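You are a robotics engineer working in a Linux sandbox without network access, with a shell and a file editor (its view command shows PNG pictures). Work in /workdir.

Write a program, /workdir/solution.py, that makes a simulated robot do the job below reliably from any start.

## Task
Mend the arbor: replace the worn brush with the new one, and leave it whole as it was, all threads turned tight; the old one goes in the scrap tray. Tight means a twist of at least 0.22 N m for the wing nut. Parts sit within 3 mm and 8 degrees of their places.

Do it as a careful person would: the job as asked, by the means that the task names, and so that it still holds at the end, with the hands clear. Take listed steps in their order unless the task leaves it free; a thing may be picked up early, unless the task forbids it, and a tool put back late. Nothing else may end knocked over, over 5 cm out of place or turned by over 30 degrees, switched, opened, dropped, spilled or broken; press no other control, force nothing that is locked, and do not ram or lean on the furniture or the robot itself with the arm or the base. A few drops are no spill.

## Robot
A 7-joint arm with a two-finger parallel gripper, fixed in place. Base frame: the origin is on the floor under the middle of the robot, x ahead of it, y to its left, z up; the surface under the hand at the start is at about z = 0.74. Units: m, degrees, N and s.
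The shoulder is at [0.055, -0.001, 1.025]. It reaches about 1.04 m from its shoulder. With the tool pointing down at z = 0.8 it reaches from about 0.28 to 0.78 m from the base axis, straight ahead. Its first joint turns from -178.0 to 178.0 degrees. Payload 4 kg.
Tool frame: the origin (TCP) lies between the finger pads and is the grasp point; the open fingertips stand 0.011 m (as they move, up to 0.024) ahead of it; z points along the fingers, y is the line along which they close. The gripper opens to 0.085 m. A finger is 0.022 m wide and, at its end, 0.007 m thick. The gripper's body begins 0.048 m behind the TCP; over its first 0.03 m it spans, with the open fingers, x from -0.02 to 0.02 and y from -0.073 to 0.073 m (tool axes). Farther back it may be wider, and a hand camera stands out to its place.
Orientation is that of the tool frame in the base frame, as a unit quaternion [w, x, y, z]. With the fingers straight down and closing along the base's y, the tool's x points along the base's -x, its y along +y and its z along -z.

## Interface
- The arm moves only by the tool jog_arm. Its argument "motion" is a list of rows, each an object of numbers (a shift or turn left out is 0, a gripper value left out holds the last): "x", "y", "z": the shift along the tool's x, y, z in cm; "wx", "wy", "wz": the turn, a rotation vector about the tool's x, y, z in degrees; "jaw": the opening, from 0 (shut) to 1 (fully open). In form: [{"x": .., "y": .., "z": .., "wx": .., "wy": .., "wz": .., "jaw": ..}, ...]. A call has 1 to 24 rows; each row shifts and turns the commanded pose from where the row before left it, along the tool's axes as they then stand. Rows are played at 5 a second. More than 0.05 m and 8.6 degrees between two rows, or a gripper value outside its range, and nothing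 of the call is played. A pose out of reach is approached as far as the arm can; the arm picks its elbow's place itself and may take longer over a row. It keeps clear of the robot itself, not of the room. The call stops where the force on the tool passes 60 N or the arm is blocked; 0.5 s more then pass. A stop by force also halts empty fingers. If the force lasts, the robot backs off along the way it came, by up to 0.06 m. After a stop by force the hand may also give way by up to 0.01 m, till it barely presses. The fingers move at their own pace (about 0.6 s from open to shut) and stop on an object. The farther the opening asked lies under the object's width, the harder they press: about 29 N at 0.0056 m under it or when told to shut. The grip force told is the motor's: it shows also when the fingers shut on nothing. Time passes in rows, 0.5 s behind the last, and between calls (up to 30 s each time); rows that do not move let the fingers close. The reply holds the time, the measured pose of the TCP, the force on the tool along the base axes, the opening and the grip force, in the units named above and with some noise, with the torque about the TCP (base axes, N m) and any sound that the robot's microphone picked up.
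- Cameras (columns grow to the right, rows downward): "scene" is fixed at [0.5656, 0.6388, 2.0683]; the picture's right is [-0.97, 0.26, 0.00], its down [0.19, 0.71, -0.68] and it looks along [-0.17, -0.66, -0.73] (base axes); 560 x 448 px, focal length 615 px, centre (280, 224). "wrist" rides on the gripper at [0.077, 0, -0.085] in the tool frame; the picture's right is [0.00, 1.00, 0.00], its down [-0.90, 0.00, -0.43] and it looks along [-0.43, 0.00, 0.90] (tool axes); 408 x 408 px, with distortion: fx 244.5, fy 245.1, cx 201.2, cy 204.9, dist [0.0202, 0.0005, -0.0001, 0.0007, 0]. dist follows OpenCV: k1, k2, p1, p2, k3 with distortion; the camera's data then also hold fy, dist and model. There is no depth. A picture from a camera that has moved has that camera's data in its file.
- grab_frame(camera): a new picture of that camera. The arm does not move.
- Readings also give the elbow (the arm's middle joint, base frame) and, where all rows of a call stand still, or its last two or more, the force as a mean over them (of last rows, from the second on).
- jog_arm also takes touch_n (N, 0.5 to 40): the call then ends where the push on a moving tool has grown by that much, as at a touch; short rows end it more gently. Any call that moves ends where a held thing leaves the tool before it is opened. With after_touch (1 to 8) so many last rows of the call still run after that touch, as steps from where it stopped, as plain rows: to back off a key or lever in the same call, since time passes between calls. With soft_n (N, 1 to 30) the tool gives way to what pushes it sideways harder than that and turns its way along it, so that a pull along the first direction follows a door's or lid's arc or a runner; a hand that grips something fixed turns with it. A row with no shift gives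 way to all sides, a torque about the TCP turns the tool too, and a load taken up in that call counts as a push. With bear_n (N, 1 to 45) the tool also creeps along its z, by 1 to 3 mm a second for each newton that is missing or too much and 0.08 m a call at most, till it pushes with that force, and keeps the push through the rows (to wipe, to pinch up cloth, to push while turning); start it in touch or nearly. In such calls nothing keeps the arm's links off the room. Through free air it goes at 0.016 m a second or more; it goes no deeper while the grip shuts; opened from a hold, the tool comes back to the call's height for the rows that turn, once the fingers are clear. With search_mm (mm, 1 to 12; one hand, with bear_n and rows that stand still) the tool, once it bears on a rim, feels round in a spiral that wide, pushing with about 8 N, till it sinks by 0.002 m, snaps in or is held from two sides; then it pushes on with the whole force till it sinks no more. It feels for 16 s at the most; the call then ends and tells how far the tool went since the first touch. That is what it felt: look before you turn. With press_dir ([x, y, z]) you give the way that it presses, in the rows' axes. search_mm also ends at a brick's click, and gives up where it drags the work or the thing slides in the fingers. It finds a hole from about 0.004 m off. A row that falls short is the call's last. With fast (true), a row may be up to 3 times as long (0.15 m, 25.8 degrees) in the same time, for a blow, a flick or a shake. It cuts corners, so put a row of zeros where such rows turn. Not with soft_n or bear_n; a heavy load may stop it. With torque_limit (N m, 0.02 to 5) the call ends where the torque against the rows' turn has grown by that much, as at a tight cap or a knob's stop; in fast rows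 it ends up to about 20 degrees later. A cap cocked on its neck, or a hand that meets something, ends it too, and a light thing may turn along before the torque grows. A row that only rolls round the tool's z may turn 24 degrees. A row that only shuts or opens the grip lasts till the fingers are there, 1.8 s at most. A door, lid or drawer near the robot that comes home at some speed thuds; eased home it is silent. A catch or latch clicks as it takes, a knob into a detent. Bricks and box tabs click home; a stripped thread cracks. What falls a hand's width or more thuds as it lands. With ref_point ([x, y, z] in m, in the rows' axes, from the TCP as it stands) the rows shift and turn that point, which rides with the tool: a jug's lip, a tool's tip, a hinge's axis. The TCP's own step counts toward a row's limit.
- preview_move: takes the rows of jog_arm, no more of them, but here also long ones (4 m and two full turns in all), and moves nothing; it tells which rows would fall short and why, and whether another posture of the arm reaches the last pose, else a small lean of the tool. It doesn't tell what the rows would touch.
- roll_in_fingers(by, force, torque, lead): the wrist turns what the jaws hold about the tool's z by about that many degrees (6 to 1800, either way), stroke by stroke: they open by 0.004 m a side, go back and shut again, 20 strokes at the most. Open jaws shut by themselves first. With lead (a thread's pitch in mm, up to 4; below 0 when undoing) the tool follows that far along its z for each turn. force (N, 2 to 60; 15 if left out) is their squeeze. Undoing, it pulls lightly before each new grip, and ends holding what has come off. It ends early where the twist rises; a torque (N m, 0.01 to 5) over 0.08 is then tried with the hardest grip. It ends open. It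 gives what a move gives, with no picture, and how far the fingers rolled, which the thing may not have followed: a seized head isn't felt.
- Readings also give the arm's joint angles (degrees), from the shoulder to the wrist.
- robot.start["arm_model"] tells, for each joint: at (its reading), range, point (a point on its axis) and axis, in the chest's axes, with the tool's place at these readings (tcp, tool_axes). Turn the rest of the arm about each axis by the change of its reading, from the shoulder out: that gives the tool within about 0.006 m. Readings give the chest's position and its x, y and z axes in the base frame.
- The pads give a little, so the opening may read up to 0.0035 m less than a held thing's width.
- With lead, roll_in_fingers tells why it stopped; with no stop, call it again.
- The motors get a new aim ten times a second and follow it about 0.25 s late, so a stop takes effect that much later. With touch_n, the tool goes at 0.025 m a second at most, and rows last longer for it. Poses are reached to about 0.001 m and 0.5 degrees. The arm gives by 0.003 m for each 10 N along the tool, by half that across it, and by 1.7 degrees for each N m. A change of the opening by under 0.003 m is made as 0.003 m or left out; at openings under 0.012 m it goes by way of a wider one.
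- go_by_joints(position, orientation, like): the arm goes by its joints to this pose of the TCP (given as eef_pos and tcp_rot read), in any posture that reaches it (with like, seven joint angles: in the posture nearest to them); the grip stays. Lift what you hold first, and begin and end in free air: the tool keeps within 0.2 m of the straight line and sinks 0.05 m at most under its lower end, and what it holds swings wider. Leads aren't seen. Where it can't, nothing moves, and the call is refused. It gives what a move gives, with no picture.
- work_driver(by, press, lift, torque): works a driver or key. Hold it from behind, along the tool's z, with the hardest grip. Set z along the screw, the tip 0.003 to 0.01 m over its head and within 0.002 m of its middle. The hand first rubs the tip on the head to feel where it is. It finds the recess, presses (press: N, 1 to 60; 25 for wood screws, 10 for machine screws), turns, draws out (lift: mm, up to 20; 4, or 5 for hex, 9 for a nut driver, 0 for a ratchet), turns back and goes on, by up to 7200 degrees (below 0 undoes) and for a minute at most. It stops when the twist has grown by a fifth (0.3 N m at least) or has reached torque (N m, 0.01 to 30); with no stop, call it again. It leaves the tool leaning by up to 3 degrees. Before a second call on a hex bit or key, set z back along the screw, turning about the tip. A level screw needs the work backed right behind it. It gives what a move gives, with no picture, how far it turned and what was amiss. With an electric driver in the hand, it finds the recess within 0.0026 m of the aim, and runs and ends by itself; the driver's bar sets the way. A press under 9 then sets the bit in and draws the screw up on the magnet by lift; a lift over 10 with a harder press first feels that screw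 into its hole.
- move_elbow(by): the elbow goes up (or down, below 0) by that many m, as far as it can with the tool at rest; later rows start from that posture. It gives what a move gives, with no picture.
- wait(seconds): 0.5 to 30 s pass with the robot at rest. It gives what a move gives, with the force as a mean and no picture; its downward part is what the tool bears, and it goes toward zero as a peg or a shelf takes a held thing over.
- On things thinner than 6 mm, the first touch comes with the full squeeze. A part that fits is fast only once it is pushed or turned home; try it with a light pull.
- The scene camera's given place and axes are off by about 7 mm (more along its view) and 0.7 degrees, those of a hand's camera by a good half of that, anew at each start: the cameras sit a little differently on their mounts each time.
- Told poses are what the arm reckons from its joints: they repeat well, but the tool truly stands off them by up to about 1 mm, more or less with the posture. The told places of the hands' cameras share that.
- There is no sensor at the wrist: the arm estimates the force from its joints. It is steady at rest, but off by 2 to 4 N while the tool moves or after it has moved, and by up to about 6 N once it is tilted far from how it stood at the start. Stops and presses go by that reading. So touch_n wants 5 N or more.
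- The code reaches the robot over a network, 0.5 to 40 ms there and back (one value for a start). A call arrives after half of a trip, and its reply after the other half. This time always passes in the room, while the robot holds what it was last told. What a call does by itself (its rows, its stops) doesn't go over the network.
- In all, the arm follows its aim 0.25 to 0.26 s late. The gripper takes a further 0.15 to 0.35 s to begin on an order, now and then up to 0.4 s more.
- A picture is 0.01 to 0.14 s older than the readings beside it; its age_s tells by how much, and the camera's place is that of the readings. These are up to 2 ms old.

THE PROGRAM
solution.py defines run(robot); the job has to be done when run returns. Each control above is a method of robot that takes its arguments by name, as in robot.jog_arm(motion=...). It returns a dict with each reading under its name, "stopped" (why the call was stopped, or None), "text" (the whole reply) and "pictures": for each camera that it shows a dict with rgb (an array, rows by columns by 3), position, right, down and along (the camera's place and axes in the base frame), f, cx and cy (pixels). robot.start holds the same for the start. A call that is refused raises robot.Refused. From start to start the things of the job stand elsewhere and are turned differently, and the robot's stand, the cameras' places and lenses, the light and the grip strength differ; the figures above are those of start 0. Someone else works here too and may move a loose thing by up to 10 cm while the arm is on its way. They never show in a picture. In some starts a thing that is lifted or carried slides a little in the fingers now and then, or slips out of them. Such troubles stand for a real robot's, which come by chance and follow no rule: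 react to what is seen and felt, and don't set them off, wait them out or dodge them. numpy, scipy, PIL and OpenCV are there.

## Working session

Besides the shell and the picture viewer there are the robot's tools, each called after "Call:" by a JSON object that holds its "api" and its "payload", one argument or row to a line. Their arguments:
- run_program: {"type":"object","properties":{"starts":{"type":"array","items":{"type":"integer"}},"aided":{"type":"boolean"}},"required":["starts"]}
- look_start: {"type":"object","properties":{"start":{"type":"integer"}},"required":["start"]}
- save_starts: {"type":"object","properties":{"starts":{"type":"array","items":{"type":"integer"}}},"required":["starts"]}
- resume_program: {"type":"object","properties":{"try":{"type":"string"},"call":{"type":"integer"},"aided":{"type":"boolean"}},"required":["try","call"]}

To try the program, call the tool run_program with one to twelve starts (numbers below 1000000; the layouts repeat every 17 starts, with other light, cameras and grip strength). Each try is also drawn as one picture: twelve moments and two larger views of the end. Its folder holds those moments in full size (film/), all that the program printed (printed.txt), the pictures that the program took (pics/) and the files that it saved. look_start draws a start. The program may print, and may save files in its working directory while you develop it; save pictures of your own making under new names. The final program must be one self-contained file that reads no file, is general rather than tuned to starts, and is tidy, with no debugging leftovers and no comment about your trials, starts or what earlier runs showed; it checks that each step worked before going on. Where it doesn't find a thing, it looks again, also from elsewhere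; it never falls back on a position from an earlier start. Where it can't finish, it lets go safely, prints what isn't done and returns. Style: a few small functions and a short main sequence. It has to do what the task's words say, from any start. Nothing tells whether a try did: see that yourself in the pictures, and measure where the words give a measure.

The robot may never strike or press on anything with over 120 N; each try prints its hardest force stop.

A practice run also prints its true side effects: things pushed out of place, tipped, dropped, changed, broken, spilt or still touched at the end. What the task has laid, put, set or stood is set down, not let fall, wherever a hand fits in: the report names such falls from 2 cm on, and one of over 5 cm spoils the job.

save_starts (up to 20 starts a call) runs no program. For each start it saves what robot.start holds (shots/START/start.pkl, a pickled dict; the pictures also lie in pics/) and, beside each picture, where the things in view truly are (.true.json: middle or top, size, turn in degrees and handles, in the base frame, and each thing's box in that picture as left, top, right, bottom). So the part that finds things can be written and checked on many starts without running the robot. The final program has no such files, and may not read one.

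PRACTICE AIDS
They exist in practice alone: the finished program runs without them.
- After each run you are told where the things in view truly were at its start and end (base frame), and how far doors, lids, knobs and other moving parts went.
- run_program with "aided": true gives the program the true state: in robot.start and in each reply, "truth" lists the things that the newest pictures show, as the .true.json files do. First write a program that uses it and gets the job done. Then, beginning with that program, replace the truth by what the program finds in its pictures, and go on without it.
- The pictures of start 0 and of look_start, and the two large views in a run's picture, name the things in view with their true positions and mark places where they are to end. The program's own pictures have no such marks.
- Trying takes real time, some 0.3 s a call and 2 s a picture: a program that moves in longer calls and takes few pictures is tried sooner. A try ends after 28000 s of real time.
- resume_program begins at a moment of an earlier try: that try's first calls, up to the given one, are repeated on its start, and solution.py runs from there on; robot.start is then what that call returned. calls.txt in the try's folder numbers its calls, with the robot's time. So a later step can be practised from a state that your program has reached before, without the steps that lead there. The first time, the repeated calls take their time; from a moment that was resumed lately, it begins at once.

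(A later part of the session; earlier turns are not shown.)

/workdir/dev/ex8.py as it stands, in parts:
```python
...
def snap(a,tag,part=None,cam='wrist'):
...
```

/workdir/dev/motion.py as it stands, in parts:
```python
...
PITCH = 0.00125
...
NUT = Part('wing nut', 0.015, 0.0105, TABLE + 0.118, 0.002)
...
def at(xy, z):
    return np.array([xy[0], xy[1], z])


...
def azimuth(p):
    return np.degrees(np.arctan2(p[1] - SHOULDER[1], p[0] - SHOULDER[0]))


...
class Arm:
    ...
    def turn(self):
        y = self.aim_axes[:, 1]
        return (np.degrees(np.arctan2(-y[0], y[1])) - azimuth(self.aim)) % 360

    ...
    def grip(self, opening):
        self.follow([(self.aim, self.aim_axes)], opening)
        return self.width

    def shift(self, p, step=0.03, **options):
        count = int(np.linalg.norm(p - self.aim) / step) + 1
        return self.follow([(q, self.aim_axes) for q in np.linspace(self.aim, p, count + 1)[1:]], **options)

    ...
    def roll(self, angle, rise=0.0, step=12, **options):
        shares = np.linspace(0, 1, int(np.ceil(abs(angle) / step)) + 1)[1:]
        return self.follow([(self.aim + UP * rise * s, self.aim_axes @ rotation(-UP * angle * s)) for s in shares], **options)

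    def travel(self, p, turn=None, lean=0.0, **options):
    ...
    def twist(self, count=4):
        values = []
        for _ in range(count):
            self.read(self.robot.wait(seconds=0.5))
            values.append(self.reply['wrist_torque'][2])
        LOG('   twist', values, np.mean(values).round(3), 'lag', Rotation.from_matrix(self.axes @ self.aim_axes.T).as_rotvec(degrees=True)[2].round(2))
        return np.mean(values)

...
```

```bash
cd /workdir; cut -c1-220 runs/012_start1/log.txt | sed -n '1,45p;70,125p'
```

```text
0.9 [0.1812, -0.4224, 1.1202] e [0.  0.4 0.2] [0.0, 0.0, 0.0] psi 73.3 F [0.1, -1.7, -0.7] Tz -0.32 w 0.0853 0.0 el 1.43 -99.8   
6.7 [0.2728, -0.3357, 1.15] e [-0.4 -0.5  0. ] [0.1, -0.2, 0.1] psi 180.0 F [1.1, -1.7, 0.0] Tz -0.25 w 0.0853 0.0 el 1.44 1.4   
7.4 [0.2728, -0.3358, 1.1498] e [-0.4 -0.6 -0.2] [0.0, -0.2, 0.1] psi 180.0 F [1.1, -1.6, 0.1] Tz -0.25 w 0.0853 0.0 el 1.44 1.4   
8.9 [0.3296, -0.4211, 1.0804] e [ 0.5 -0.1  0.4] [0.1, 0.1, 0.2] psi 180.0 F [0.6, -2.9, 1.3] Tz -0.14 w 0.0853 0.0 el 1.44 1.7   
spot [ 0.318 -0.416  0.74 ] True 0.09347599 0.14042791745233588
spot [ 0.262 -0.488  0.74 ] True 0.059962794 0.1442497833620556
spot [ 0.226 -0.404  0.74 ] True 0.08150079 0.214830165479618
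spot [ 0.29  -0.328  0.74 ] True 0.07915039 0.2300086954878014
10.7 [0.4002, -0.5303, 0.9801] e [ 0.2 -0.3  0.1] [-0.3, 0.0, 0.2] psi 180.0 F [-0.4, -2.1, 1.2] Tz -0.1 w 0.0853 0.1 el 1.3 1.0   
   SNAP 2 arbor wing nut ([0.4, -0.53, 0.868], -160.0, 0, 'inhand', [-0.8, -0.3, 112.1])
>> nut [0.4, -0.53, 0.868] -160.0
11.9 [0.3999, -0.53, 0.9053] e [-0.1  0.   0.3] [-0.1, -0.1, 0.1] psi 180.0 F [-1.0, -1.9, 1.7] Tz -0.03 w 0.0853 0.2 el 1.29 1.2   
   SNAP 3 cal wing nut ([0.4, -0.53, 0.868], -160.0, 0, 'inhand', [-0.0, -0.0, 37.3])
14.8 [0.4, -0.53, 0.9251] e [-0.   0.   0.1] [-0.2, -0.1, 0.3] psi 270.0 F [0.3, -1.9, -1.1] Tz -0.23 w 0.0853 0.0 el 1.29 83.7   
   SNAP 4 cal wing nut ([0.4, -0.53, 0.868], -160.0, 0, 'inhand', [0.1, -0.2, 57.1])
20.0 [0.3999, -0.5298, 0.9046] e [-0.1  0.2 -0.4] [0.1, 0.0, -0.3] psi 90.0 F [-0.9, -1.4, 1.6] Tz -0.01 w 0.0853 0.1 el 1.29 -80.9   
   SNAP 5 cal wing nut ([0.4, -0.53, 0.868], -160.0, 0, 'inhand', [0.0, -0.3, 36.6])
24.7 [0.4002, -0.5305, 0.9049] e [ 0.2 -0.5 -0.1] [-0.2, 0.2, 0.3] psi 256.9 F [0.7, -1.5, 1.2] Tz -0.24 w 0.053 0.0 el 1.29 70.9   
25.5 [0.4002, -0.5301, 0.8847] e [ 0.2 -0.1  0.5] [-0.3, 0.2, 0.2] psi 256.9 F [-0.4, -0.3, 1.5] Tz -0.3 w 0.053 0.0 el 1.28 70.4   
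26.8 [0.4002, -0.5308, 0.8845] e [ 0.2 -0.8  0.3] [-0.1, 0.1, 0.2] psi 256.9 F [2.2, -3.1, 0.5] Tz -0.26 w 0.016 31.7 el 1.28 70.6   
27.7 [0.4002, -0.5308, 0.8846] e [ 0.2 -0.8  0.4] [-0.1, 0.1, -0.2] psi 270.0 F [1.0, -3.8, 1.8] Tz -0.13 w 0.016 31.7 el 1.28 82.2   
29.0 [0.4003, -0.5298, 0.8844] e [0.3 0.2 0.2] [-0.1, 0.1, -0.1] psi 270.0 F [-0.9, -0.9, 1.9] Tz -0.03 w 0.0527 0.0 el 1.28 82.2   
32.5 [0.3998, -0.5301, 0.8842] e [-0.2 -0.1  0. ] [0.0, -0.1, -0.2] psi 90.0 F [0.4, -2.3, 1.0] Tz -0.12 w 0.0527 0.1 el 1.28 -80.0   
33.9 [0.4005, -0.5306, 0.8842] e [ 0.5 -0.6  0. ] [-0.1, -0.1, -0.1] psi 90.0 F [1.5, -3.8, 0.3] Tz -0.11 w 0.016 31.8 el 1.28 -80.0   
37.4 [0.4001, -0.5308, 0.8847] e [ 0.1 -0.8 -0.1] [-0.4, 0.0, 0.3] psi 270.0 F [-0.2, -3.3, 1.7] Tz -0.08 w 0.016 31.9 el 1.28 82.2   
38.5 [0.4005, -0.5298, 0.8849] e [0.5 0.2 0.1] [-0.1, -0.0, -0.1] psi 270.0 F [0.1, -1.4, 0.5] Tz -0.15 w 0.0527 0.0 el 1.28 82.1   
42.1 [0.4003, -0.5295, 0.8839] e [ 0.3  0.5 -0.9] [0.1, 0.0, -0.1] psi 90.0 F [-0.3, -1.3, 3.2] Tz -0.14 w 0.0527 0.1 el 1.28 -80.3   
43.6 [0.4004, -0.5305, 0.8845] e [ 0.4 -0.5 -0.3] [0.0, -0.0, -0.1] psi 90.0 F [0.1, -3.4, 3.7] Tz -0.13 w 0.016 31.8 el 1.28 -80.3   
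47.2 [0.4001, -0.5307, 0.8851] e [ 0.1 -0.7 -0.3] [-0.1, -0.0, 0.2] psi 270.0 F [-0.9, -6.7, -0.1] Tz -0.14 w 0.016 31.5 el 1.28 82.9   
48.5 [0.4005, -0.5296, 0.8851] e [ 0.5  0.4 -0.3] [-0.1, -0.0, 0.2] psi 270.0 F [-0.9, -2.6, -0.3] Tz -0.11 w 0.0527 0.1 el 1.28 82.8   
52.2 [0.3999, -0.5299, 0.8851] e [-0.1  0.1 -0.3] [0.1, -0.2, 0.0] psi 90.0 F [-1.2, -1.4, 2.6] Tz -0.05 w 0.0527 0.0 el 1.28 -79.5   
53.5 [0.4004, -0.5305, 0.8854] e [ 0.4 -0.5  0. ] [-0.2, -0.3, 0.0] psi 90.0 F [1.5, -3.4, 2.5] Tz -0.07 w 0.016 31.7 el 1.28 -79.5   
57.0 [0.4, -0.5307, 0.8858] e [-0.  -0.7 -0.2] [-0.1, -0.0, 0.3] psi 270.0 F [0.6, -5.2, 1.6] Tz -0.21 w 0.016 31.8 el 1.28 82.9   
58.3 [0.3996, -0.5304, 0.8855] e [-0.4 -0.4 -0.5] [-0.1, -0.0, 0.2] psi 270.0 F [1.7, -2.4, 1.3] Tz -0.14 w 0.0527 0.1 el 1.28 82.7   
61.9 [0.4003, -0.53, 0.8857] e [ 0.3  0.  -0.3] [-0.1, 0.1, -0.1] psi 90.0 F [-0.3, -3.2, 1.1] Tz -0.1 w 0.0527 0.1 el 1.28 -79.9   
63.4 [0.4002, -0.5307, 0.8855] e [ 0.2 -0.7 -0.5] [-0.2, -0.1, -0.2] psi 90.0 F [1.5, -4.5, 1.1] Tz -0.1 w 0.016 32.3 el 1.28 -79.9   
66.9 [0.4002, -0.5306, 0.8864] e [ 0.2 -0.6 -0.2] [-0.3, -0.2, 0.0] psi 270.0 F [0.8, -1.5, 1.7] Tz -0.13 w 0.016 31.8 el 1.28 82.4   
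68.0 [0.4002, -0.5305, 0.8864] e [ 0.2 -0.5 -0.2] [-0.3, -0.2, -0.1] psi 270.0 F [0.8, -1.0, 1.0] Tz -0.14 w 0.0527 0.0 el 1.28 82.4   
71.5 [0.4007, -0.53, 0.8859] e [ 0.7  0.  -0.7] [0.1, 0.1, 0.0] psi 90.0 F [0.9, -0.4, -1.0] Tz -0.01 w 0.0527 0.1 el 1.28 -80.1   
73.3 [0.4006, -0.5305, 0.8864] e [ 0.6 -0.5 -0.2] [-0.0, 0.1, -0.1] psi 90.0 F [2.0, -1.5, -0.7] Tz -0.05 w 0.016 31.5 el 1.28 -80.1   
76.8 [0.4002, -0.5307, 0.8873] e [ 0.2 -0.7  0.1] [-0.3, 0.0, 0.0] psi 270.0 F [0.9, -3.7, 1.7] Tz -0.23 w 0.016 32.2 el 1.28 82.1   
78.1 [0.4001, -0.5302, 0.8873] e [ 0.1 -0.2  0.1] [-0.3, 0.0, 0.0] psi 270.0 F [1.7, -1.5, 1.5] Tz -0.25 w 0.0527 0.0 el 1.28 82.1   
81.6 [0.3996, -0.53, 0.8875] e [-0.4  0.   0.3] [-0.1, 0.1, -0.2] psi 90.0 F [1.9, -2.1, 0.6] Tz -0.2 w 0.0527 0.1 el 1.28 -80.4   
83.0 [0.4001, -0.5311, 0.8873] e [ 0.1 -1.1  0.1] [-0.2, -0.1, -0.2] psi 90.0 F [2.0, -3.8, 0.9] Tz -0.19 w 0.016 31.3 el 1.28 -80.4   
86.5 [0.4005, -0.5305, 0.8876] e [ 0.5 -0.5 -0.2] [-0.2, -0.1, -0.1] psi 270.0 F [2.9, -3.8, 0.4] Tz -0.14 w 0.016 31.8 el 1.28 82.8   
136.1 [0.4003, -0.5306, 0.8905] e [ 0.3 -0.6  0.3] [-0.1, -0.1, -0.2] psi 90.0 F [2.0, -4.4, 1.4] Tz -0.01 w 0.015 31.7 el 1.28 -80.2   
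139.7 [0.4004, -0.5306, 0.891] e [ 0.4 -0.6  0.2] [-0.1, 0.2, -0.2] psi 270.0 F [-0.4, -2.3, 2.2] Tz 0.0 w 0.015 31.1 el 1.28 82.2   
140.4 [0.4004, -0.5306, 0.891] e [ 0.4 -0.6 -2.8] [-0.1, 0.2, -0.2] psi 270.0 F [0.6, -5.0, -0.7] Tz -0.03 w 0.015 32.0 el 1.28 82.2   
141.1 [0.4004, -0.5306, 0.891] e [ 0.4 -0.6  0.2] [-0.2, 0.2, -0.2] psi 270.0 F [0.1, -4.5, 2.2] Tz -0.02 w 0.015 32.0 el 1.28 82.2   
142.4 [0.4004, -0.5303, 0.8908] e [ 0.4 -0.3  0. ] [-0.2, 0.2, -0.2] psi 270.0 F [0.1, -2.4, 2.7] Tz -0.09 w 0.0527 0.1 el 1.28 82.2   
145.9 [0.4, -0.5302, 0.8904] e [-0.  -0.2 -0.4] [0.1, 0.1, -0.2] psi 90.0 F [-0.6, -2.2, 2.3] Tz -0.23 w 0.0527 0.0 el 1.28 -80.5   
147.3 [0.4003, -0.5307, 0.8903] e [ 0.3 -0.7 -0.5] [0.1, 0.1, -0.2] psi 90.0 F [0.6, -4.0, 1.9] Tz -0.19 w 0.015 31.7 el 1.28 -80.5   
150.8 [0.4004, -0.5305, 0.8909] e [ 0.4 -0.5 -0.5] [-0.2, -0.1, 0.0] psi 270.0 F [1.4, -1.9, 1.9] Tz -0.09 w 0.015 32.1 el 1.28 82.2   
151.5 [0.4004, -0.5305, 0.8909] e [ 0.4 -0.5 -3.5] [-0.2, -0.1, -0.1] psi 270.0 F [1.9, -2.8, -4.1] Tz -0.07 w 0.015 31.3 el 1.28 82.2   
152.2 [0.4004, -0.5305, 0.8909] e [ 0.4 -0.5 -0.5] [-0.2, -0.1, -0.1] psi 270.0 F [0.9, -1.2, 1.7] Tz -0.06 w 0.015 31.1 el 1.28 82.2   
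153.3 [0.4004, -0.5305, 0.8914] e [ 0.4 -0.5  0. ] [-0.3, -0.2, -0.1] psi 270.0 F [1.0, -1.2, 1.0] Tz -0.08 w 0.0527 0.0 el 1.28 82.2   
157.1 [0.4001, -0.5296, 0.8905] e [ 0.1  0.4 -0.9] [0.1, -0.1, -0.1] psi 90.0 F [0.1, -2.4, 1.5] Tz -0.09 w 0.0527 0.1 el 1.28 -79.8   
158.6 [0.4001, -0.5309, 0.8915] e [ 0.1 -0.9  0.1] [-0.1, -0.1, -0.2] psi 90.0 F [1.6, -3.0, 2.0] Tz -0.1 w 0.015 32.2 el 1.28 -80.5   
162.3 [0.4004, -0.5302, 0.8915] e [ 0.4 -0.2 -0.5] [-0.1, 0.1, 0.3] psi 270.0 F [0.4, -0.4, 0.1] Tz -0.02 w 0.015 31.6 el 1.28 83.1   
163.0 [0.4002, -0.5303, 0.8952] e [ 0.2 -0.3  0.2] [-0.1, 0.1, 0.2] psi 270.0 F [0.4, -0.8, -0.7] Tz -0.06 w 0.015 32.0 el 1.28 83.0   
>> strokes 14
   SNAP 6 gripped wing nut ([0.4, -0.53, 0.879], 10.0, 0, 'inhand', [0.0, -0.4, 16.2])
164.4 [0.3996, -0.5301, 0.9255] e [-0.4 -0.1  0.5] [-0.1, 0.1, 0.2] psi 270.0 F [1.5, -1.5, -0.3] Tz -0.22 w 0.015 32.0 el 1.29 83.5   
   SNAP 7 lifted wing nut ([0.399, -0.53, 0.91], 10.0, 0, 'inhand', [-0.4, -0.4, 15.5])
167.3 [0.3177, -0.4159, 0.9253] e [-0.3  0.1  0.3] [-0.0, 0.2, -0.2] psi 180.0 F [2.0, -0.6, 2.0] Tz -0.16 w 0.015 31.8 el 1.39 1.3   
   SNAP 8 carried wing nut ([0.318, -0.415, 0.91], -81.0, 0, 'inhand', [-0.6, -0.8, 15.3])
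168.9 [0.318, -0.4171, 0.7771] e [ 0.4 -0.1 -0.5] [0.1, 0.1, -0.0] psi 180.1 F [0.2, 0.1, 0.3] Tz -0.16 w 0.015 32.1 el 1.33 2.3   
   SNAP 9 overspot wing nut ([0.318, -0.417, 0.761], -80.0, 0, 'inhand', [-0.1, -0.1, 16.1])
171.2 [0.3175, -0.4173, 0.7661] e [-0.1 -0.3  0. ] [0.1, 0.1, -0.0] psi 180.1 F [-0.6, -2.1, 1.6] Tz -0.12 w 0.015 31.4 el 1.32 2.5 stopped in row 9: the force on the tool changed by as much as was aske  
172.5 [0.3175, -0.4174, 0.7661] e [-0.1 -0.4  0. ] [0.1, 0.1, -0.0] psi 180.1 F [-0.6, -2.2, 1.7] Tz -0.11 w 0.0527 0.1 el 1.32 2.4   
173.5 [0.3179, -0.4168, 0.8163] e [0.3 0.2 0.2] [-0.0, 0.2, -0.0] psi 180.1 F [0.4, -1.5, -0.1] Tz -0.3 w 0.0527 0.1 el 1.35 2.3   
   SNAP 10 parked wing nut ([0.317, -0.416, 0.75], -80.0, 0, 'inhand', [-1.1, 0.2, 66.3])
175.0 [0.3176, -0.4168, 0.9256] e [0.  0.2 0.6] [-0.0, 0.2, -0.0] psi 180.1 F [2.3, -1.5, -0.3] Tz -0.18 w 0.0527 0.0 el 1.39 2.2   
176.6 [0.3997, -0.5295, 0.9243] e [-0.3  0.5 -0.7] [0.0, 0.3, -0.3] psi 180.0 F [0.0, -0.4, 1.4] Tz -0.24 w 0.0449 0.1 el 1.3 1.7   
   SNAP 11 onarbor clamp washer ([0.4, -0.53, 0.855], -160.0, 0, 'inhand', [0.8, -0.2, 69.3])
177.5 [0.4005, -0.5298, 0.8965] e [ 0.5  0.2 -0.4] [0.0, 0.3, -0.3] psi 180.0 F [0.8, -3.3, 1.9] Tz -0.15 w 0.0449 0.0 el 1.29 1.8   
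180.2 [0.4004, -0.5299, 0.8765] e [ 0.4  0.1 -0.4] [0.0, 0.3, -0.3] psi 180.0 F [1.6, -1.3, 3.3] Tz -0.04 w 0.0449 0.0 el 1.28 1.9   
181.9 [0.4004, -0.5299, 0.8766] e [ 0.4  0.1 -0.3] [-0.0, 0.2, 0.1] psi 180.0 F [1.4, -1.3, 2.9] Tz -0.01 w 0.0313 31.8 el 1.28 2.3   
   SNAP 12 gripped clamp washer ([0.4, -0.53, 0.855], -160.0, 0, 'inhand', [-0.1, 0.3, 21.6])
183.2 [0.4002, -0.5296, 0.8984] e [0.2 0.4 0.4] [-0.0, 0.2, 0.1] psi 180.0 F [0.5, -1.5, -1.0] Tz -0.19 w 0.0313 31.3 el 1.29 2.2   
183.9 [0.3995, -0.5294, 0.9243] e [-0.5  0.6 -0.7] [0.0, 0.3, 0.1] psi 180.0 F [-0.6, -1.0, -0.1] Tz 0.0 w 0.0313 31.9 el 1.3 2.2   
   SNAP 13 lifted clamp washer ([0.399, -0.53, 0.902], -160.0, 0, 'inhand', [0.3, 0.7, 22.3])
185.5 [0.2618, -0.4879, 0.9248] e [-0.2  0.2 -0.2] [-0.0, -0.3, -0.1] psi 180.0 F [0.3, -1.3, 1.2] Tz -0.08 w 0.0313 32.2 el 1.37 3.1   
   SNAP 14 carried clamp washer ([0.262, -0.488, 0.903], -170.0, 1, 'inhand', [0.1, -0.1, 21.8])
187.1 [0.2618, -0.4883, 0.7767] e [-0.1 -0.4 -0.1] [-0.1, -0.1, -0.1] psi 180.0 F [-0.9, -2.1, 0.8] Tz -0.12 w 0.0313 31.6 el 1.31 4.4   
   SNAP 15 overspot clamp washer ([0.262, -0.488, 0.755], -170.0, 0, 'inhand', [-0.2, -0.3, 21.7])
189.4 [0.2618, -0.4882, 0.7647] e [-0.1 -0.3  0. ] [-0.1, -0.1, -0.1] psi 180.0 F [0.5, -0.6, 1.6] Tz -0.1 w 0.0313 31.8 el 1.3 4.5 stopped in row 9: the force on the tool changed by as much as was aske  
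190.5 [0.2618, -0.4883, 0.7646] e [-0.1 -0.4 -0.1] [-0.1, -0.1, -0.1] psi 180.0 F [0.3, -0.8, 1.4] Tz -0.1 w 0.0452 0.0 el 1.3 4.5   
191.5 [0.2615, -0.4879, 0.815] e [-0.4 -0.   0.3] [-0.1, -0.1, -0.1] psi 180.0 F [1.1, -2.3, 0.0] Tz -0.23 w 0.0452 0.1 el 1.33 4.2   
   SNAP 16 parked clamp washer ([0.262, -0.488, 0.743], -170.0, 0, 'inhand', [0.2, -0.3, 72.0])
192.8 [0.2621, -0.4874, 0.9249] e [ 0.2  0.5 -0.1] [-0.1, -0.1, -0.1] psi 180.0 F [0.1, 0.3, 0.4] Tz -0.13 w 0.0452 0.2 el 1.37 3.6   
194.3 [0.4004, -0.5295, 0.9245] e [ 0.4  0.5 -0.5] [0.2, 0.1, 0.1] psi 180.0 F [-1.0, -3.5, 1.3] Tz -0.1 w 0.0711 0.1 el 1.29 2.3   
   SNAP 17 onarbor brass brush ([0.4, -0.53, 0.846], -160.0, 0, 'inhand', [0.6, 0.6, 78.5])
195.3 [0.3997, -0.5298, 0.8818] e [-0.3  0.2  0. ] [0.3, -0.0, 0.1] psi 180.0 F [1.2, -0.9, 1.4] Tz -0.11 w 0.0711 0.0 el 1.28 2.5   
198.0 [0.4003, -0.53, 0.8615] e [ 0.3 -0.  -0.3] [0.1, 0.1, 0.1] psi 180.0 F [0.7, -0.4, 3.1] Tz 0.04 w 0.0711 0.0 el 1.28 2.6   
199.8 [0.4003, -0.53, 0.8615] e [ 0.3 -0.  -0.3] [0.2, 0.1, 0.1] psi 180.0 F [0.6, -0.4, 3.1] Tz 0.04 w 0.0571 31.6 el 1.28 2.6   
   SNAP 18 gripped brass brush ([0.4, -0.53, 0.846], -160.0, 0, 'inhand', [-0.1, 0.2, 15.5])
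201.8 [0.4, -0.5297, 0.8981] e [-0.   0.3  0.1] [0.1, 0.1, 0.1] psi 180.0 F [1.4, -0.1, 0.3] Tz -0.21 w 0.0571 31.2 el 1.29 2.5   
202.5 [0.4, -0.5301, 0.9245] e [-0.  -0.1 -0.5] [0.2, 0.1, 0.1] psi 180.0 F [-0.2, -0.7, 0.3] Tz -0.15 w 0.0571 31.9 el 1.3 2.5   
   SNAP 19 lifted brass brush ([0.4, -0.53, 0.909], -160.0, 0, 'inhand', [-0.0, -0.1, 15.5])
204.6 [0.2253, -0.4029, 0.9255] e [-0.7  1.1  0.5] [-0.1, -0.1, -0.1] psi 180.0 F [0.7, -3.2, 0.4] Tz -0.25 w 0.0571 31.3 el 1.41 3.8   
```

```bash
cd /workdir; grep -n "bare\|SNAP.*new brush" runs/012_start1/log.txt | head -20; cut -c1-220 runs/012_start1/log.txt | awk '/SNAP.*far new brush/{f=1} f' | head -150
```

```text
155:   SNAP 30 far new brush ([0.387, -0.31, 0.755], 11.0, 0, 'inhand', [-0.3, -1.6, 170.0])
158:   SNAP 31 near new brush ([0.387, -0.31, 0.755], 11.0, 0, 'inhand', [0.5, -0.5, 63.8])
161:   SNAP 32 around new brush ([0.387, -0.31, 0.755], 11.0, 0, 'inhand', [0.0, -0.2, 14.9])
163:   SNAP 33 gripped new brush ([0.387, -0.31, 0.755], 12.0, 0, 'inhand', [-0.1, -0.3, 15.2])
165:   SNAP 34 lifted new brush ([0.387, -0.31, 0.785], 12.0, 0, 'inhand', [0.3, 0.1, 15.3])
168:   SNAP 35 overarbor new brush ([0.4, -0.53, 0.909], -3.0, 0, 'inhand', [-0.2, -0.3, 15.5])
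170:   SNAP 36 attip new brush ([0.4, -0.53, 0.878], -2.0, 0, 'inhand', [-0.3, -0.4, 15.4])
174:   SNAP 37 stuck new brush ([0.4, -0.531, 0.857], -2.0, 0, 'inhand', [0.0, 0.1, 15.3])
178:   SNAP 38 seated new brush ([0.4, -0.53, 0.834], -2.0, 0, 'inhand', [0.0, -0.3, 14.8])
181:   SNAP 39 mounted new brush ([0.4, -0.53, 0.834], -2.0, 0, 'inhand', [-1.8, -0.6, 92.0])
   SNAP 30 far new brush ([0.387, -0.31, 0.755], 11.0, 0, 'inhand', [-0.3, -1.6, 170.0])
239.1 [0.3867, -0.3102, 0.9253] e [-0.3 -0.2  0.3] [-0.2, 0.1, 0.1] psi 180.0 F [0.7, -2.7, 1.3] Tz -0.24 w 0.0711 0.1 el 1.4 1.2   
240.4 [0.3865, -0.3098, 0.8188] e [-0.5  0.2 -0.2] [-0.2, 0.2, 0.1] psi 180.0 F [1.3, -0.9, 1.5] Tz -0.13 w 0.0711 0.0 el 1.37 0.2   
   SNAP 31 near new brush ([0.387, -0.31, 0.755], 11.0, 0, 'inhand', [0.5, -0.5, 63.8])
241.2 [0.3871, -0.3102, 0.7949] e [ 0.1 -0.2 -0.4] [-0.2, 0.2, 0.1] psi 180.0 F [1.0, -0.7, 1.5] Tz -0.19 w 0.0711 0.1 el 1.36 0.3   
244.3 [0.3869, -0.3101, 0.7699] e [-0.1 -0.1 -0.4] [-0.2, 0.2, 0.1] psi 180.0 F [1.6, -2.1, 1.7] Tz -0.07 w 0.0711 0.1 el 1.34 0.4   
   SNAP 32 around new brush ([0.387, -0.31, 0.755], 11.0, 0, 'inhand', [0.0, -0.2, 14.9])
245.9 [0.3869, -0.3102, 0.7702] e [-0.1 -0.2 -0.1] [-0.2, 0.2, 0.1] psi 180.0 F [1.3, -2.3, 1.9] Tz -0.06 w 0.0571 31.9 el 1.34 0.4   
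   SNAP 33 gripped new brush ([0.387, -0.31, 0.755], 12.0, 0, 'inhand', [-0.1, -0.3, 15.2])
247.3 [0.3869, -0.3097, 0.8003] e [-0.1  0.3  0. ] [-0.2, 0.2, 0.1] psi 180.0 F [1.4, -1.3, 0.6] Tz -0.35 w 0.0571 31.5 el 1.36 0.4   
   SNAP 34 lifted new brush ([0.387, -0.31, 0.785], 12.0, 0, 'inhand', [0.3, 0.1, 15.3])
248.8 [0.3868, -0.3097, 0.9251] e [-0.2  0.3  0.1] [-0.2, 0.2, 0.1] psi 180.0 F [2.2, -1.0, 0.5] Tz -0.3 w 0.0571 31.3 el 1.4 0.7   
251.0 [0.3999, -0.5303, 0.9245] e [-0.  -0.3 -0.5] [0.0, 0.3, -0.2] psi 180.0 F [-0.6, -2.2, 0.0] Tz -0.21 w 0.0571 31.8 el 1.3 2.8   
   SNAP 35 overarbor new brush ([0.4, -0.53, 0.909], -3.0, 0, 'inhand', [-0.2, -0.3, 15.5])
251.9 [0.3999, -0.5304, 0.8934] e [ 0.1 -0.1 -0.1] [-0.1, 0.2, -0.0] psi 180.0 F [1.2, -1.0, 0.8] Tz -0.11 w 0.0571 31.8 el 1.29 3.0   
   SNAP 36 attip new brush ([0.4, -0.53, 0.878], -2.0, 0, 'inhand', [-0.3, -0.4, 15.4])
252.7 [0.4, -0.5304, 0.8919] e [ 0.2  0.1 -0.5] [-0.2, 0.1, -0.0] psi 180.0 F [1.3, -1.2, 1.7] Tz -0.11 w 0.0571 31.9 el 1.29 3.0   
256.0 [0.4001, -0.5309, 0.8723] e [ 0.3 -0.4  0. ] [-0.1, 0.2, -0.0] psi 180.0 F [0.9, -1.5, 1.4] Tz -0.06 w 0.0571 32.0 el 1.28 3.1 stopped in row 14: the force on the tool changed by as much as was ask  
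   rest 0.8509016051191051 0.828
   SNAP 37 stuck new brush ([0.4, -0.531, 0.857], -2.0, 0, 'inhand', [0.0, 0.1, 15.3])
264.4 [0.3995, -0.5299, 0.8488] e [0. 0. 0.] [0.0, 0.0, 0.0] psi 179.7 F [0.9, -2.7, 3.0] Tz -0.12 w 0.0571 32.2 el 1.28 3.4 stopped in row 2: it sank and bears again, or is held from two sides;   
>> SEARCH new brush 0.8509 stopped in row 2: it sank and bears again, or is held from two sides; the commanded pose is now the measured one
265.4 [0.3995, -0.5299, 0.8488] e [-0.   0.   2.4] [-0.1, -0.1, 0.0] psi 179.7 F [0.4, -1.9, 5.1] Tz -0.12 w 0.0571 30.8 el 1.28 3.4   
   SNAP 38 seated new brush ([0.4, -0.53, 0.834], -2.0, 0, 'inhand', [0.0, -0.3, 14.8])
266.5 [0.3994, -0.5299, 0.8469] e [-0.1  0.   0.5] [-0.1, -0.1, 0.0] psi 179.7 F [-0.2, -2.8, 2.5] Tz -0.02 w 0.0711 0.0 el 1.28 3.4   
267.6 [0.3993, -0.5302, 0.926] e [-0.7 -0.2  1. ] [-0.2, -0.0, -0.0] psi 179.7 F [-1.6, -0.7, 0.5] Tz -0.2 w 0.0711 0.1 el 1.3 3.1   
   SNAP 39 mounted new brush ([0.4, -0.53, 0.834], -2.0, 0, 'inhand', [-1.8, -0.6, 92.0])
268.4 [0.3993, -0.5303, 0.9253] e [-0.7 -0.3  0.3] [-0.1, -0.1, 0.0] psi 179.7 F [-1.5, -0.7, 1.0] Tz -0.21 w 0.0711 0.1 el 1.3 3.1   
270.5 [0.226, -0.404, 0.9255] e [-0.   0.   0.5] [-0.1, -0.4, 0.0] psi 180.0 F [0.1, -1.5, 1.8] Tz -0.18 w 0.0853 0.0 el 1.41 5.7   
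   SNAP 40 far brass brush ([0.226, -0.404, 0.746], -170.0, 0, 'inhand', [-0.7, 0.9, 179.5])
271.6 [0.2261, -0.4041, 0.9255] e [ 0.1 -0.1  0.5] [-0.1, -0.2, 0.0] psi 180.0 F [-0.3, -1.4, 2.1] Tz -0.14 w 0.0711 0.2 el 1.41 5.6   
273.1 [0.2258, -0.4037, 0.8102] e [-0.2  0.3  0.2] [0.1, -0.1, 0.0] psi 180.0 F [0.8, -1.1, 1.5] Tz -0.24 w 0.0711 0.1 el 1.37 8.2   
   SNAP 41 near brass brush ([0.226, -0.404, 0.746], -170.0, 0, 'inhand', [0.4, 0.0, 64.2])
273.9 [0.2261, -0.4031, 0.7867] e [ 0.1  0.9 -0.1] [0.1, -0.1, 0.0] psi 180.0 F [-0.8, -1.8, 1.4] Tz -0.06 w 0.0711 0.1 el 1.35 8.8   
277.0 [0.2258, -0.4038, 0.7622] e [-0.2  0.3  0.4] [0.1, -0.1, 0.0] psi 180.0 F [-0.1, -2.4, 1.3] Tz 0.04 w 0.0711 0.0 el 1.34 9.3   
   SNAP 42 around brass brush ([0.226, -0.404, 0.746], -170.0, 0, 'inhand', [0.3, -0.1, 16.2])
278.9 [0.2258, -0.4039, 0.7623] e [-0.2  0.2  0.5] [0.1, -0.1, 0.0] psi 180.0 F [-0.1, -2.4, 1.3] Tz 0.04 w 0.0571 31.5 el 1.34 9.3   
   SNAP 43 gripped brass brush ([0.226, -0.403, 0.746], -170.0, 1, 'inhand', [-0.7, -0.5, 16.3])
280.2 [0.2257, -0.4036, 0.7921] e [-0.3  0.4  0.3] [0.1, -0.1, 0.0] psi 180.0 F [0.9, -0.7, 0.6] Tz -0.15 w 0.0571 31.7 el 1.36 8.8   
   SNAP 44 lifted brass brush ([0.226, -0.403, 0.776], -170.0, 1, 'inhand', [-0.4, -0.5, 16.1])
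281.7 [0.2256, -0.4039, 0.9259] e [-0.4  0.1  0.9] [0.1, -0.1, 0.0] psi 180.0 F [0.1, -0.5, 0.7] Tz -0.18 w 0.0571 31.7 el 1.41 6.1   
283.9 [0.4002, -0.5301, 0.9253] e [ 0.2 -0.   0.3] [0.3, -0.0, 0.1] psi 180.0 F [-0.5, 0.5, 1.2] Tz -0.17 w 0.0571 32.0 el 1.29 3.4   
   SNAP 45 overarbor brass brush ([0.4, -0.53, 0.909], -160.0, 1, 'inhand', [-0.1, 0.2, 16.3])
285.0 [0.3996, -0.5299, 0.8945] e [-0.6  0.1  0.2] [0.1, -0.1, 0.1] psi 180.0 F [0.9, -2.4, 1.4] Tz -0.03 w 0.0571 31.1 el 1.29 3.6   
   SNAP 46 attip brass brush ([0.4, -0.53, 0.878], -160.0, 1, 'inhand', [0.3, -0.3, 16.5])
285.7 [0.3997, -0.5303, 0.8935] e [ 0.1 -0.5 -0. ] [0.1, -0.1, 0.1] psi 180.0 F [0.1, -1.4, 1.4] Tz -0.02 w 0.0571 32.2 el 1.29 3.6   
289.9 [0.3999, -0.5307, 0.8626] e [ 0.3 -0.9  3.1] [0.1, 0.1, 0.1] psi 180.0 F [0.4, -0.9, 4.6] Tz -0.04 w 0.0571 31.5 el 1.28 3.8   
   rest 0.8400998286027633 0.84
   SNAP 47 seated brass brush ([0.4, -0.53, 0.846], -160.0, 0, 'inhand', [-0.5, -0.5, 16.6])
291.0 [0.4002, -0.5296, 0.8594] e [ 0.6  0.2 -0.1] [0.1, 0.1, 0.1] psi 180.0 F [0.4, -1.8, 1.1] Tz -0.1 w 0.0711 0.0 el 1.28 3.8   
292.1 [0.3992, -0.5303, 0.9249] e [-0.8 -0.2 -0.1] [0.1, 0.1, 0.1] psi 180.0 F [0.5, -0.4, 0.4] Tz -0.12 w 0.0711 0.0 el 1.3 3.5   
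   SNAP 48 mounted brass brush ([0.4, -0.53, 0.846], -160.0, 0, 'inhand', [0.3, -0.9, 78.9])
292.9 [0.3997, -0.5302, 0.9253] e [-0.3 -0.1  0.3] [0.1, 0.1, 0.1] psi 180.0 F [0.2, -0.5, 0.5] Tz -0.12 w 0.0711 0.0 el 1.3 3.5   
294.4 [0.2612, -0.4877, 0.9261] e [-0.8  0.3  1.1] [-0.2, -0.3, 0.0] psi 180.0 F [2.5, -1.0, 0.8] Tz -0.24 w 0.0853 0.1 el 1.37 5.8   
   SNAP 49 far clamp washer ([0.262, -0.488, 0.743], -170.0, 0, 'inhand', [-0.3, -0.0, 183.1])
295.9 [0.2622, -0.4882, 0.925] e [ 0.2 -0.2  0. ] [-0.1, -0.2, 0.0] psi 180.0 F [1.7, -1.5, 1.8] Tz -0.15 w 0.0452 0.2 el 1.37 5.7   
297.3 [0.2617, -0.488, 0.8101] e [-0.3  0.   0.1] [0.1, -0.1, 0.1] psi 180.0 F [0.6, -2.4, 1.5] Tz -0.07 w 0.0452 0.0 el 1.33 7.3   
   SNAP 50 near clamp washer ([0.262, -0.488, 0.743], -170.0, 0, 'inhand', [0.2, -0.2, 67.1])
298.0 [0.2623, -0.4888, 0.7906] e [ 0.3 -0.8  0.7] [0.1, -0.1, 0.0] psi 180.0 F [1.1, -0.8, 1.7] Tz -0.15 w 0.0452 0.1 el 1.32 7.6   
301.1 [0.2614, -0.4882, 0.7651] e [-0.6 -0.2  0.2] [0.1, -0.1, 0.0] psi 180.0 F [0.3, -0.6, 2.1] Tz -0.06 w 0.0452 0.1 el 1.3 7.1   
   SNAP 51 around clamp washer ([0.262, -0.488, 0.743], -170.0, 0, 'inhand', [0.1, -0.6, 22.1])
302.8 [0.2614, -0.4882, 0.7653] e [-0.6 -0.2  0.4] [0.1, -0.1, 0.0] psi 180.0 F [0.2, -0.6, 2.2] Tz -0.07 w 0.0309 31.0 el 1.3 7.1   
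   SNAP 52 gripped clamp washer ([0.262, -0.488, 0.743], -171.0, 0, 'inhand', [0.1, -0.6, 22.3])
304.1 [0.2615, -0.4876, 0.7955] e [-0.5  0.4  0.6] [0.1, -0.1, 0.0] psi 180.0 F [1.5, -1.8, -1.2] Tz -0.43 w 0.0309 31.8 el 1.32 6.8   
   SNAP 53 lifted clamp washer ([0.262, -0.488, 0.773], -171.0, 0, 'inhand', [0.6, -0.3, 22.5])
305.9 [0.2614, -0.488, 0.9258] e [-0.6 -0.   0.8] [0.1, -0.1, 0.0] psi 180.0 F [0.8, -0.6, 0.6] Tz -0.23 w 0.0309 31.2 el 1.37 5.5   
307.5 [0.4003, -0.5303, 0.9257] e [ 0.3 -0.3  0.7] [-0.2, 0.1, -0.0] psi 180.0 F [-0.5, -2.8, 1.1] Tz -0.17 w 0.0309 31.1 el 1.3 3.3   
   SNAP 54 overarbor clamp washer ([0.4, -0.53, 0.903], -161.0, 0, 'inhand', [-0.5, 0.0, 22.7])
308.4 [0.4003, -0.5306, 0.8986] e [ 0.1 -0.2  0.9] [-0.0, 0.1, -0.0] psi 180.0 F [0.6, -1.5, 1.4] Tz -0.14 w 0.0309 31.5 el 1.29 3.5   
   SNAP 55 attip clamp washer ([0.4, -0.531, 0.876], -161.0, 0, 'inhand', [0.2, 0.4, 22.6])
309.2 [0.4003, -0.5295, 0.897] e [0.1 0.2 0.4] [-0.0, 0.1, -0.0] psi 180.0 F [1.4, -2.4, 2.1] Tz -0.09 w 0.0309 31.2 el 1.29 3.4   
312.1 [0.3998, -0.53, 0.8772] e [-0.4 -0.3  2.6] [-0.0, 0.1, -0.0] psi 180.0 F [0.6, -0.2, 6.5] Tz -0.18 w 0.0309 31.9 el 1.28 3.7   
   rest 0.8515990957699293 0.852
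   SNAP 56 seated clamp washer ([0.4, -0.53, 0.855], -161.0, 0, 'inhand', [0.1, -0.2, 22.2])
313.2 [0.4, -0.53, 0.8749] e [-0.2 -0.3  0.3] [-0.0, 0.1, -0.0] psi 180.0 F [0.6, -0.6, 2.7] Tz -0.15 w 0.0452 0.1 el 1.28 3.7   
314.2 [0.3994, -0.5303, 0.9252] e [-0.6 -0.3  0.2] [-0.2, 0.1, -0.0] psi 180.0 F [1.4, -2.7, 1.2] Tz -0.11 w 0.0452 0.1 el 1.3 3.4   
   SNAP 57 mounted clamp washer ([0.4, -0.53, 0.855], -161.0, 0, 'inhand', [-0.1, -0.9, 70.2])
314.9 [0.3996, -0.5303, 0.9253] e [-0.4 -0.3  0.3] [-0.2, 0.1, -0.0] psi 180.0 F [1.3, -2.3, 2.0] Tz -0.13 w 0.0452 0.1 el 1.3 3.5   
316.4 [0.3175, -0.4152, 0.9257] e [-0.5  0.8  0.7] [-0.2, 0.0, 0.3] psi 180.0 F [1.7, -1.5, 1.1] Tz -0.2 w 0.0853 0.1 el 1.39 4.6   
   SNAP 58 far wing nut ([0.317, -0.416, 0.75], -80.0, 0, 'inhand', [-0.2, 0.4, 175.7])
317.7 [0.3167, -0.4164, 0.9254] e [-0.3 -0.4  0.4] [-0.1, 0.1, -0.2] psi 157.8 F [1.2, -1.9, 1.7] Tz -0.28 w 0.053 0.1 el 1.39 -15.0   
319.0 [0.3168, -0.4162, 0.8098] e [-0.3 -0.2  0.1] [-0.1, 0.1, 0.0] psi 157.8 F [-0.3, -1.4, 1.4] Tz -0.16 w 0.053 0.1 el 1.35 -13.6   
   SNAP 59 near wing nut ([0.317, -0.416, 0.75], -80.0, 0, 'inhand', [-0.2, -0.3, 59.8])
319.8 [0.3171, -0.4164, 0.7912] e [ 0.  -0.4  0.3] [-0.2, 0.1, 0.0] psi 157.8 F [0.1, -0.7, 2.7] Tz -0.11 w 0.053 0.1 el 1.34 -13.2   
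322.9 [0.3168, -0.4154, 0.766] e [-0.2  0.6  0.1] [-0.1, 0.1, 0.0] psi 157.8 F [0.2, -2.0, 2.4] Tz -0.13 w 0.053 0.0 el 1.32 -12.7   
   SNAP 60 around wing nut ([0.317, -0.416, 0.75], -80.0, 0, 'inhand', [0.6, -0.1, 16.0])
324.4 [0.3168, -0.4155, 0.7663] e [-0.2  0.5  0.4] [-0.1, 0.1, 0.0] psi 157.8 F [0.2, -1.9, 2.4] Tz -0.13 w 0.016 32.0 el 1.32 -12.7   
   SNAP 61 gripped wing nut ([0.317, -0.417, 0.75], -80.0, 0, 'inhand', [1.5, 0.0, 16.3])
325.8 [0.3164, -0.4161, 0.7967] e [-0.7 -0.1  0.8] [-0.1, 0.1, 0.0] psi 157.8 F [-0.1, -2.1, -1.9] Tz -0.27 w 0.016 31.6 el 1.34 -13.2   
   SNAP 62 lifted wing nut ([0.317, -0.417, 0.78], -80.0, 0, 'inhand', [1.0, -0.5, 16.7])
327.3 [0.3172, -0.4163, 0.9258] e [ 0.1 -0.3  0.8] [-0.1, 0.1, 0.0] psi 157.8 F [0.7, -0.4, -0.4] Tz -0.35 w 0.016 32.5 el 1.39 -15.4   
330.9 [0.3994, -0.5306, 0.9253] e [-0.6 -0.6  0.3] [0.2, 0.2, -0.3] psi 270.0 F [0.4, -1.1, 0.5] Tz -0.26 w 0.016 31.4 el 1.29 85.2   
   SNAP 63 overarbor wing nut ([0.4, -0.529, 0.909], 32.0, 0, 'inhand', [1.4, -0.9, 16.3])
331.8 [0.3995, -0.5317, 0.8991] e [ 0.1 -0.2  0.5] [0.1, 0.0, 0.2] psi 270.1 F [-0.1, -1.6, 0.6] Tz -0.05 w 0.016 31.5 el 1.28 85.3   
   SNAP 64 attip wing nut ([0.4, -0.531, 0.883], 33.0, 0, 'inhand', [0.8, -0.3, 16.1])
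332.6 [0.3997, -0.5312, 0.8976] e [ 0.2 -0.6  0.2] [0.1, 0.0, 0.2] psi 270.1 F [-0.7, -1.0, 1.8] Tz -0.06 w 0.016 31.9 el 1.29 85.2   
334.1 [0.3997, -0.5312, 0.892] e [ 0.2 -0.6  3.6] [0.1, 0.0, 0.2] psi 270.1 F [-1.6, 0.2, 5.2] Tz -0.02 w 0.016 31.2 el 1.28 85.2   
   rest 0.8655987651098827 0.865
   SNAP 65 seated wing nut ([0.4, -0.53, 0.876], 32.0, 0, 'inhand', [0.9, -0.8, 16.0])
337.9 [0.4009, -0.5304, 0.8915] e [1.4 0.2 3.7] [0.2, -0.3, -0.1] psi 90.0 F [-0.3, 0.2, 6.5] Tz -0.06 w 0.016 31.4 el 1.28 -78.2   
339.6 [0.4009, -0.5304, 0.8914] e [1.4 0.2 3.6] [0.2, -0.3, -0.2] psi 90.0 F [-1.1, -1.4, 2.4] Tz -0.09 w 0.0527 0.1 el 1.28 -78.3   
343.1 [0.3993, -0.5308, 0.8884] e [-0.2 -0.2  0.6] [-0.1, -0.0, 0.3] psi 270.0 F [-1.1, -0.9, 3.7] Tz -0.22 w 0.0527 0.0 el 1.28 85.0   
   SNAP 66 started wing nut ([0.4, -0.53, 0.875], -148.0, 0, 'inhand', [1.0, -0.3, 13.4])
343.9 [0.3997, -0.53, 0.8909] e [-0.3  0.   0.2] [-0.1, -0.0, 0.0] psi 269.9 F [-1.0, -2.0, 2.3] Tz -0.22 w 0.0527 0.1 el 1.28 84.8   
345.4 [0.4001, -0.531, 0.891] e [ 0.1 -1.   0.3] [-0.2, -0.1, 0.0] psi 269.9 F [0.4, -5.1, 2.7] Tz -0.18 w 0.016 32.0 el 1.28 84.8   
349.7 [0.4005, -0.5303, 0.8903] e [ 0.5 -0.3  0.2] [-0.2, -0.2, 0.0] psi 90.0 F [1.2, -3.1, 1.8] Tz -0.2 w 0.016 31.7 el 1.28 -77.6   
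350.9 [0.3994, -0.5302, 0.8903] e [-0.6 -0.2  0.2] [-0.2, -0.2, -0.1] psi 90.0 F [0.3, -2.0, 1.7] Tz -0.24 w 0.0527 0.1 el 1.28 -77.5   
354.6 [0.3999, -0.5302, 0.891] e [-0.1 -0.2  0.9] [0.3, -0.2, 0.2] psi 270.0 F [-0.4, -1.0, 0.9] Tz -0.3 w 0.0527 0.1 el 1.28 85.0   
355.9 [0.4, -0.5307, 0.8905] e [ 0.  -0.7  0.4] [-0.2, -0.2, 0.2] psi 270.0 F [1.1, -2.9, 1.2] Tz -0.22 w 0.016 31.9 el 1.29 84.8   
361.2 [0.4006, -0.5304, 0.89] e [ 0.6 -0.4  0.5] [-0.2, -0.2, -0.1] psi 90.0 F [2.3, -3.2, 1.0] Tz -0.08 w 0.016 31.7 el 1.28 -77.8   
362.6 [0.3994, -0.5303, 0.89] e [-0.6 -0.3  0.5] [-0.2, -0.2, -0.1] psi 90.0 F [1.5, -1.9, 1.5] Tz -0.04 w 0.0527 0.1 el 1.28 -77.8   
366.1 [0.3997, -0.5293, 0.8892] e [-0.3  0.7 -0.3] [0.2, -0.1, 0.3] psi 270.0 F [0.2, -1.5, 0.5] Tz -0.19 w 0.0527 0.0 el 1.29 85.5   
367.6 [0.4, -0.5308, 0.8894] e [ 0.  -0.8 -0.1] [-0.1, -0.1, 0.0] psi 270.0 F [2.6, -4.0, 1.4] Tz -0.15 w 0.016 32.1 el 1.29 85.3   
371.7 [0.4006, -0.5303, 0.8891] e [ 0.6 -0.3  0.2] [-0.1, -0.0, -0.2] psi 90.0 F [3.2, -2.2, 2.5] Tz -0.21 w 0.016 32.0 el 1.28 -78.1   
372.8 [0.3996, -0.53, 0.889] e [-0.4  0.   0.1] [-0.1, -0.0, -0.2] psi 90.0 F [0.7, -1.1, 1.8] Tz -0.24 w 0.0527 0.0 el 1.28 -78.0   
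376.4 [0.3998, -0.5302, 0.889] e [-0.2 -0.2  0.1] [-0.2, -0.1, 0.3] psi 270.0 F [-0.2, -1.9, 1.7] Tz -0.22 w 0.0527 0.0 el 1.28 85.2   
377.9 [0.4, -0.5307, 0.8889] e [ 0.  -0.7 -0. ] [-0.2, -0.1, -0.2] psi 270.0 F [1.2, -2.8, 1.7] Tz -0.21 w 0.016 31.7 el 1.28 84.8   
381.8 [0.4002, -0.5302, 0.8883] e [0. 0. 0.] [0.0, 0.0, 0.0] psi 139.3 F [0.3, -2.4, 1.6] Tz -0.12 w 0.016 32.1 el 1.28 -33.5 stopped in row 13: the torque grew by the amount asked; the commanded   
>> on strokes 5
   twist [-0.12, -0.12, -0.11, -0.12] -0.118 lag 0.08
   SNAP 67 seat wing nut ([0.4, -0.53, 0.873], -97.0, 0, 'inhand', [-0.2, 0.2, 15.3])
   twist [-0.11, -0.11, -0.11] -0.11 lag 0.08
389.7 [0.4003, -0.5302, 0.8883] e [0.1 0.  0. ] [0.0, 0.0, 0.2] psi 135.3 F [0.1, -2.1, 0.9] Tz -0.12 w 0.016 32.0 el 1.28 -37.0   
   twist [-0.13, -0.13, -0.14] -0.133 lag 0.17
393.5 [0.4003, -0.5303, 0.8883] e [ 0.1 -0.1  0. ] [0.0, 0.0, 0.3] psi 131.3 F [1.4, -2.0, 2.3] Tz -0.01 w 0.016 31.8 el 1.28 -40.6   
   twist [0.0, -0.02, -0.02] -0.013 lag 0.25
397.3 [0.4003, -0.5303, 0.8883] e [ 0.1 -0.1  0. ] [0.0, 0.0, 0.1] psi 127.3 F [-0.6, -1.5, 2.3] Tz 0.05 w 0.016 31.6 el 1.28 -44.2   
   twist [0.04, 0.04, 0.04] 0.04 lag 0.24
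401.1 [0.4003, -0.5303, 0.8882] e [ 0.1 -0.1 -0.1] [0.0, 0.0, 0.4] psi 123.3 F [-0.8, -2.4, 1.7] Tz -0.01 w 0.016 31.5 el 1.28 -47.7   
   twist [-0.01, -0.02, -0.01] -0.013 lag 0.36
404.9 [0.4003, -0.5303, 0.8882] e [ 0.1 -0.1 -0.1] [0.0, 0.0, 0.2] psi 119.3 F [1.4, -1.4, 0.7] Tz 0.01 w 0.016 32.2 el 1.28 -51.3   
   twist [0.0, 0.0, -0.02] -0.007 lag 0.19
408.6 [0.4004, -0.5303, 0.8882] e [ 0.2 -0.1 -0.1] [0.0, 0.0, 0.3] psi 115.3 F [1.4, 0.0, 1.2] Tz 0.0 w 0.016 31.9 el 1.28 -54.9   
   twist [-0.02, -0.02, -0.02] -0.02 lag 0.28
412.4 [0.4004, -0.5303, 0.8882] e [ 0.2 -0.1 -0.1] [0.0, 0.0, 0.3] psi 111.3 F [0.2, -0.5, 0.3] Tz -0.02 w 0.016 32.1 el 1.28 -58.5   
   twist [-0.03, -0.04, -0.04] -0.037 lag 0.29
416.2 [0.4004, -0.5303, 0.8882] e [ 0.2 -0.1 -0.1] [0.0, 0.0, 0.4] psi 107.3 F [0.6, -0.9, 0.8] Tz -0.06 w 0.016 31.5 el 1.28 -62.1   
   twist [-0.07, -0.09, -0.08] -0.08 lag 0.44
420.0 [0.4004, -0.5304, 0.8882] e [ 0.2 -0.2 -0.1] [-0.1, -0.0, 0.4] psi 103.3 F [0.1, -1.3, 1.0] Tz -0.08 w 0.016 31.8 el 1.28 -65.7   
   twist [-0.08, -0.08, -0.1] -0.087 lag 0.39
423.8 [0.4004, -0.5304, 0.8882] e [ 0.2 -0.2 -0.1] [0.0, -0.1, 0.4] psi 99.3 F [0.4, -1.7, 0.8] Tz -0.09 w 0.016 31.6 el 1.28 -69.3   
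   twist [-0.07, -0.08, -0.09] -0.08 lag 0.43
427.6 [0.4005, -0.5304, 0.8881] e [ 0.3 -0.2 -0.2] [0.1, 0.0, 0.3] psi 95.3 F [0.2, -2.5, 2.1] Tz -0.05 w 0.016 31.5 el 1.28 -73.0   
   twist [-0.05, -0.06, -0.05] -0.053 lag 0.3
431.4 [0.4005, -0.5305, 0.8881] e [ 0.3 -0.3 -0.2] [0.1, -0.1, 0.3] psi 91.3 F [-0.3, -2.9, 2.5] Tz -0.05 w 0.016 32.0 el 1.28 -76.7   
   twist [-0.04, -0.03, -0.04] -0.037 lag 0.31
435.2 [0.4005, -0.5305, 0.8881] e [ 0.3 -0.3 -0.2] [0.1, -0.1, 0.5] psi 87.3 F [-1.5, -2.8, 1.1] Tz -0.15 w 0.016 32.0 el 1.28 -80.1   
   twist [-0.17, -0.17, -0.16] -0.167 lag 0.47
438.9 [0.4005, -0.5305, 0.8881] e [ 0.3 -0.3 -0.2] [0.1, 0.0, 0.3] psi 83.3 F [-0.1, -1.9, 0.5] Tz -0.13 w 0.016 31.9 el 1.28 -83.9   
>> steps 13
```

```bash
cd /workdir; tail -12 runs/012_start1/calls.txt | cut -c1-200; cat > dev/ex9.py <<'E'
def run(robot):
    a=Arm(robot); c=np.array([.4,-.53,0])
    a.travel(at(c,.905),(-153-azimuth(c)-90)%180+90,opening=.053); a.shift(at(c,.8883))
    for k in range(14):
        a.grip(0); angle=90-a.turn()
        ok=a.roll(angle,angle/360*PITCH,torque_limit=.4); print(k,a.turn(),a.reply['wrist_torque'][2],a.width,a.reply['stopped'])
        if not ok: break
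        a.grip(.053); a.roll(180)
    snap(a,'seat',NUT); print(KNOWN['wing nut'])
    for k in range(22):
        tz=a.twist(1); t=snap(a,'t',NUT); print(k,round(a.turn(),1),tz,round(Rotation.from_matrix(a.axes @ a.aim_axes.T).as_rotvec(degrees=True)[2],2),a.width,t['yaw'],KNOWN['arbor vise']['yaw'],KNOWN['brass brush']['yaw'],a.reply.get('sound'),a.reply['text'].split('\n')[-1][:60])
        if a.turn()<30: break
        a.roll(-6)
    a.grip(.053); print(a.twist(1)); snap(a,'t',NUT); print(KNOWN['wing nut'])
E
cat dev/motion.py dev/ex8.py dev/ex9.py > solution.py
```

```text
321 435.2 s jog_arm
322 436.2 s wait
323 437.2 s wait
324 438.2 s wait
325 438.9 s jog_arm
326 440.1 s jog_arm
327 441.1 s wait
328 442.1 s wait
329 443.1 s wait
330 444.1 s wait
331 445.1 s jog_arm
332 445.1 s grab_frame
```

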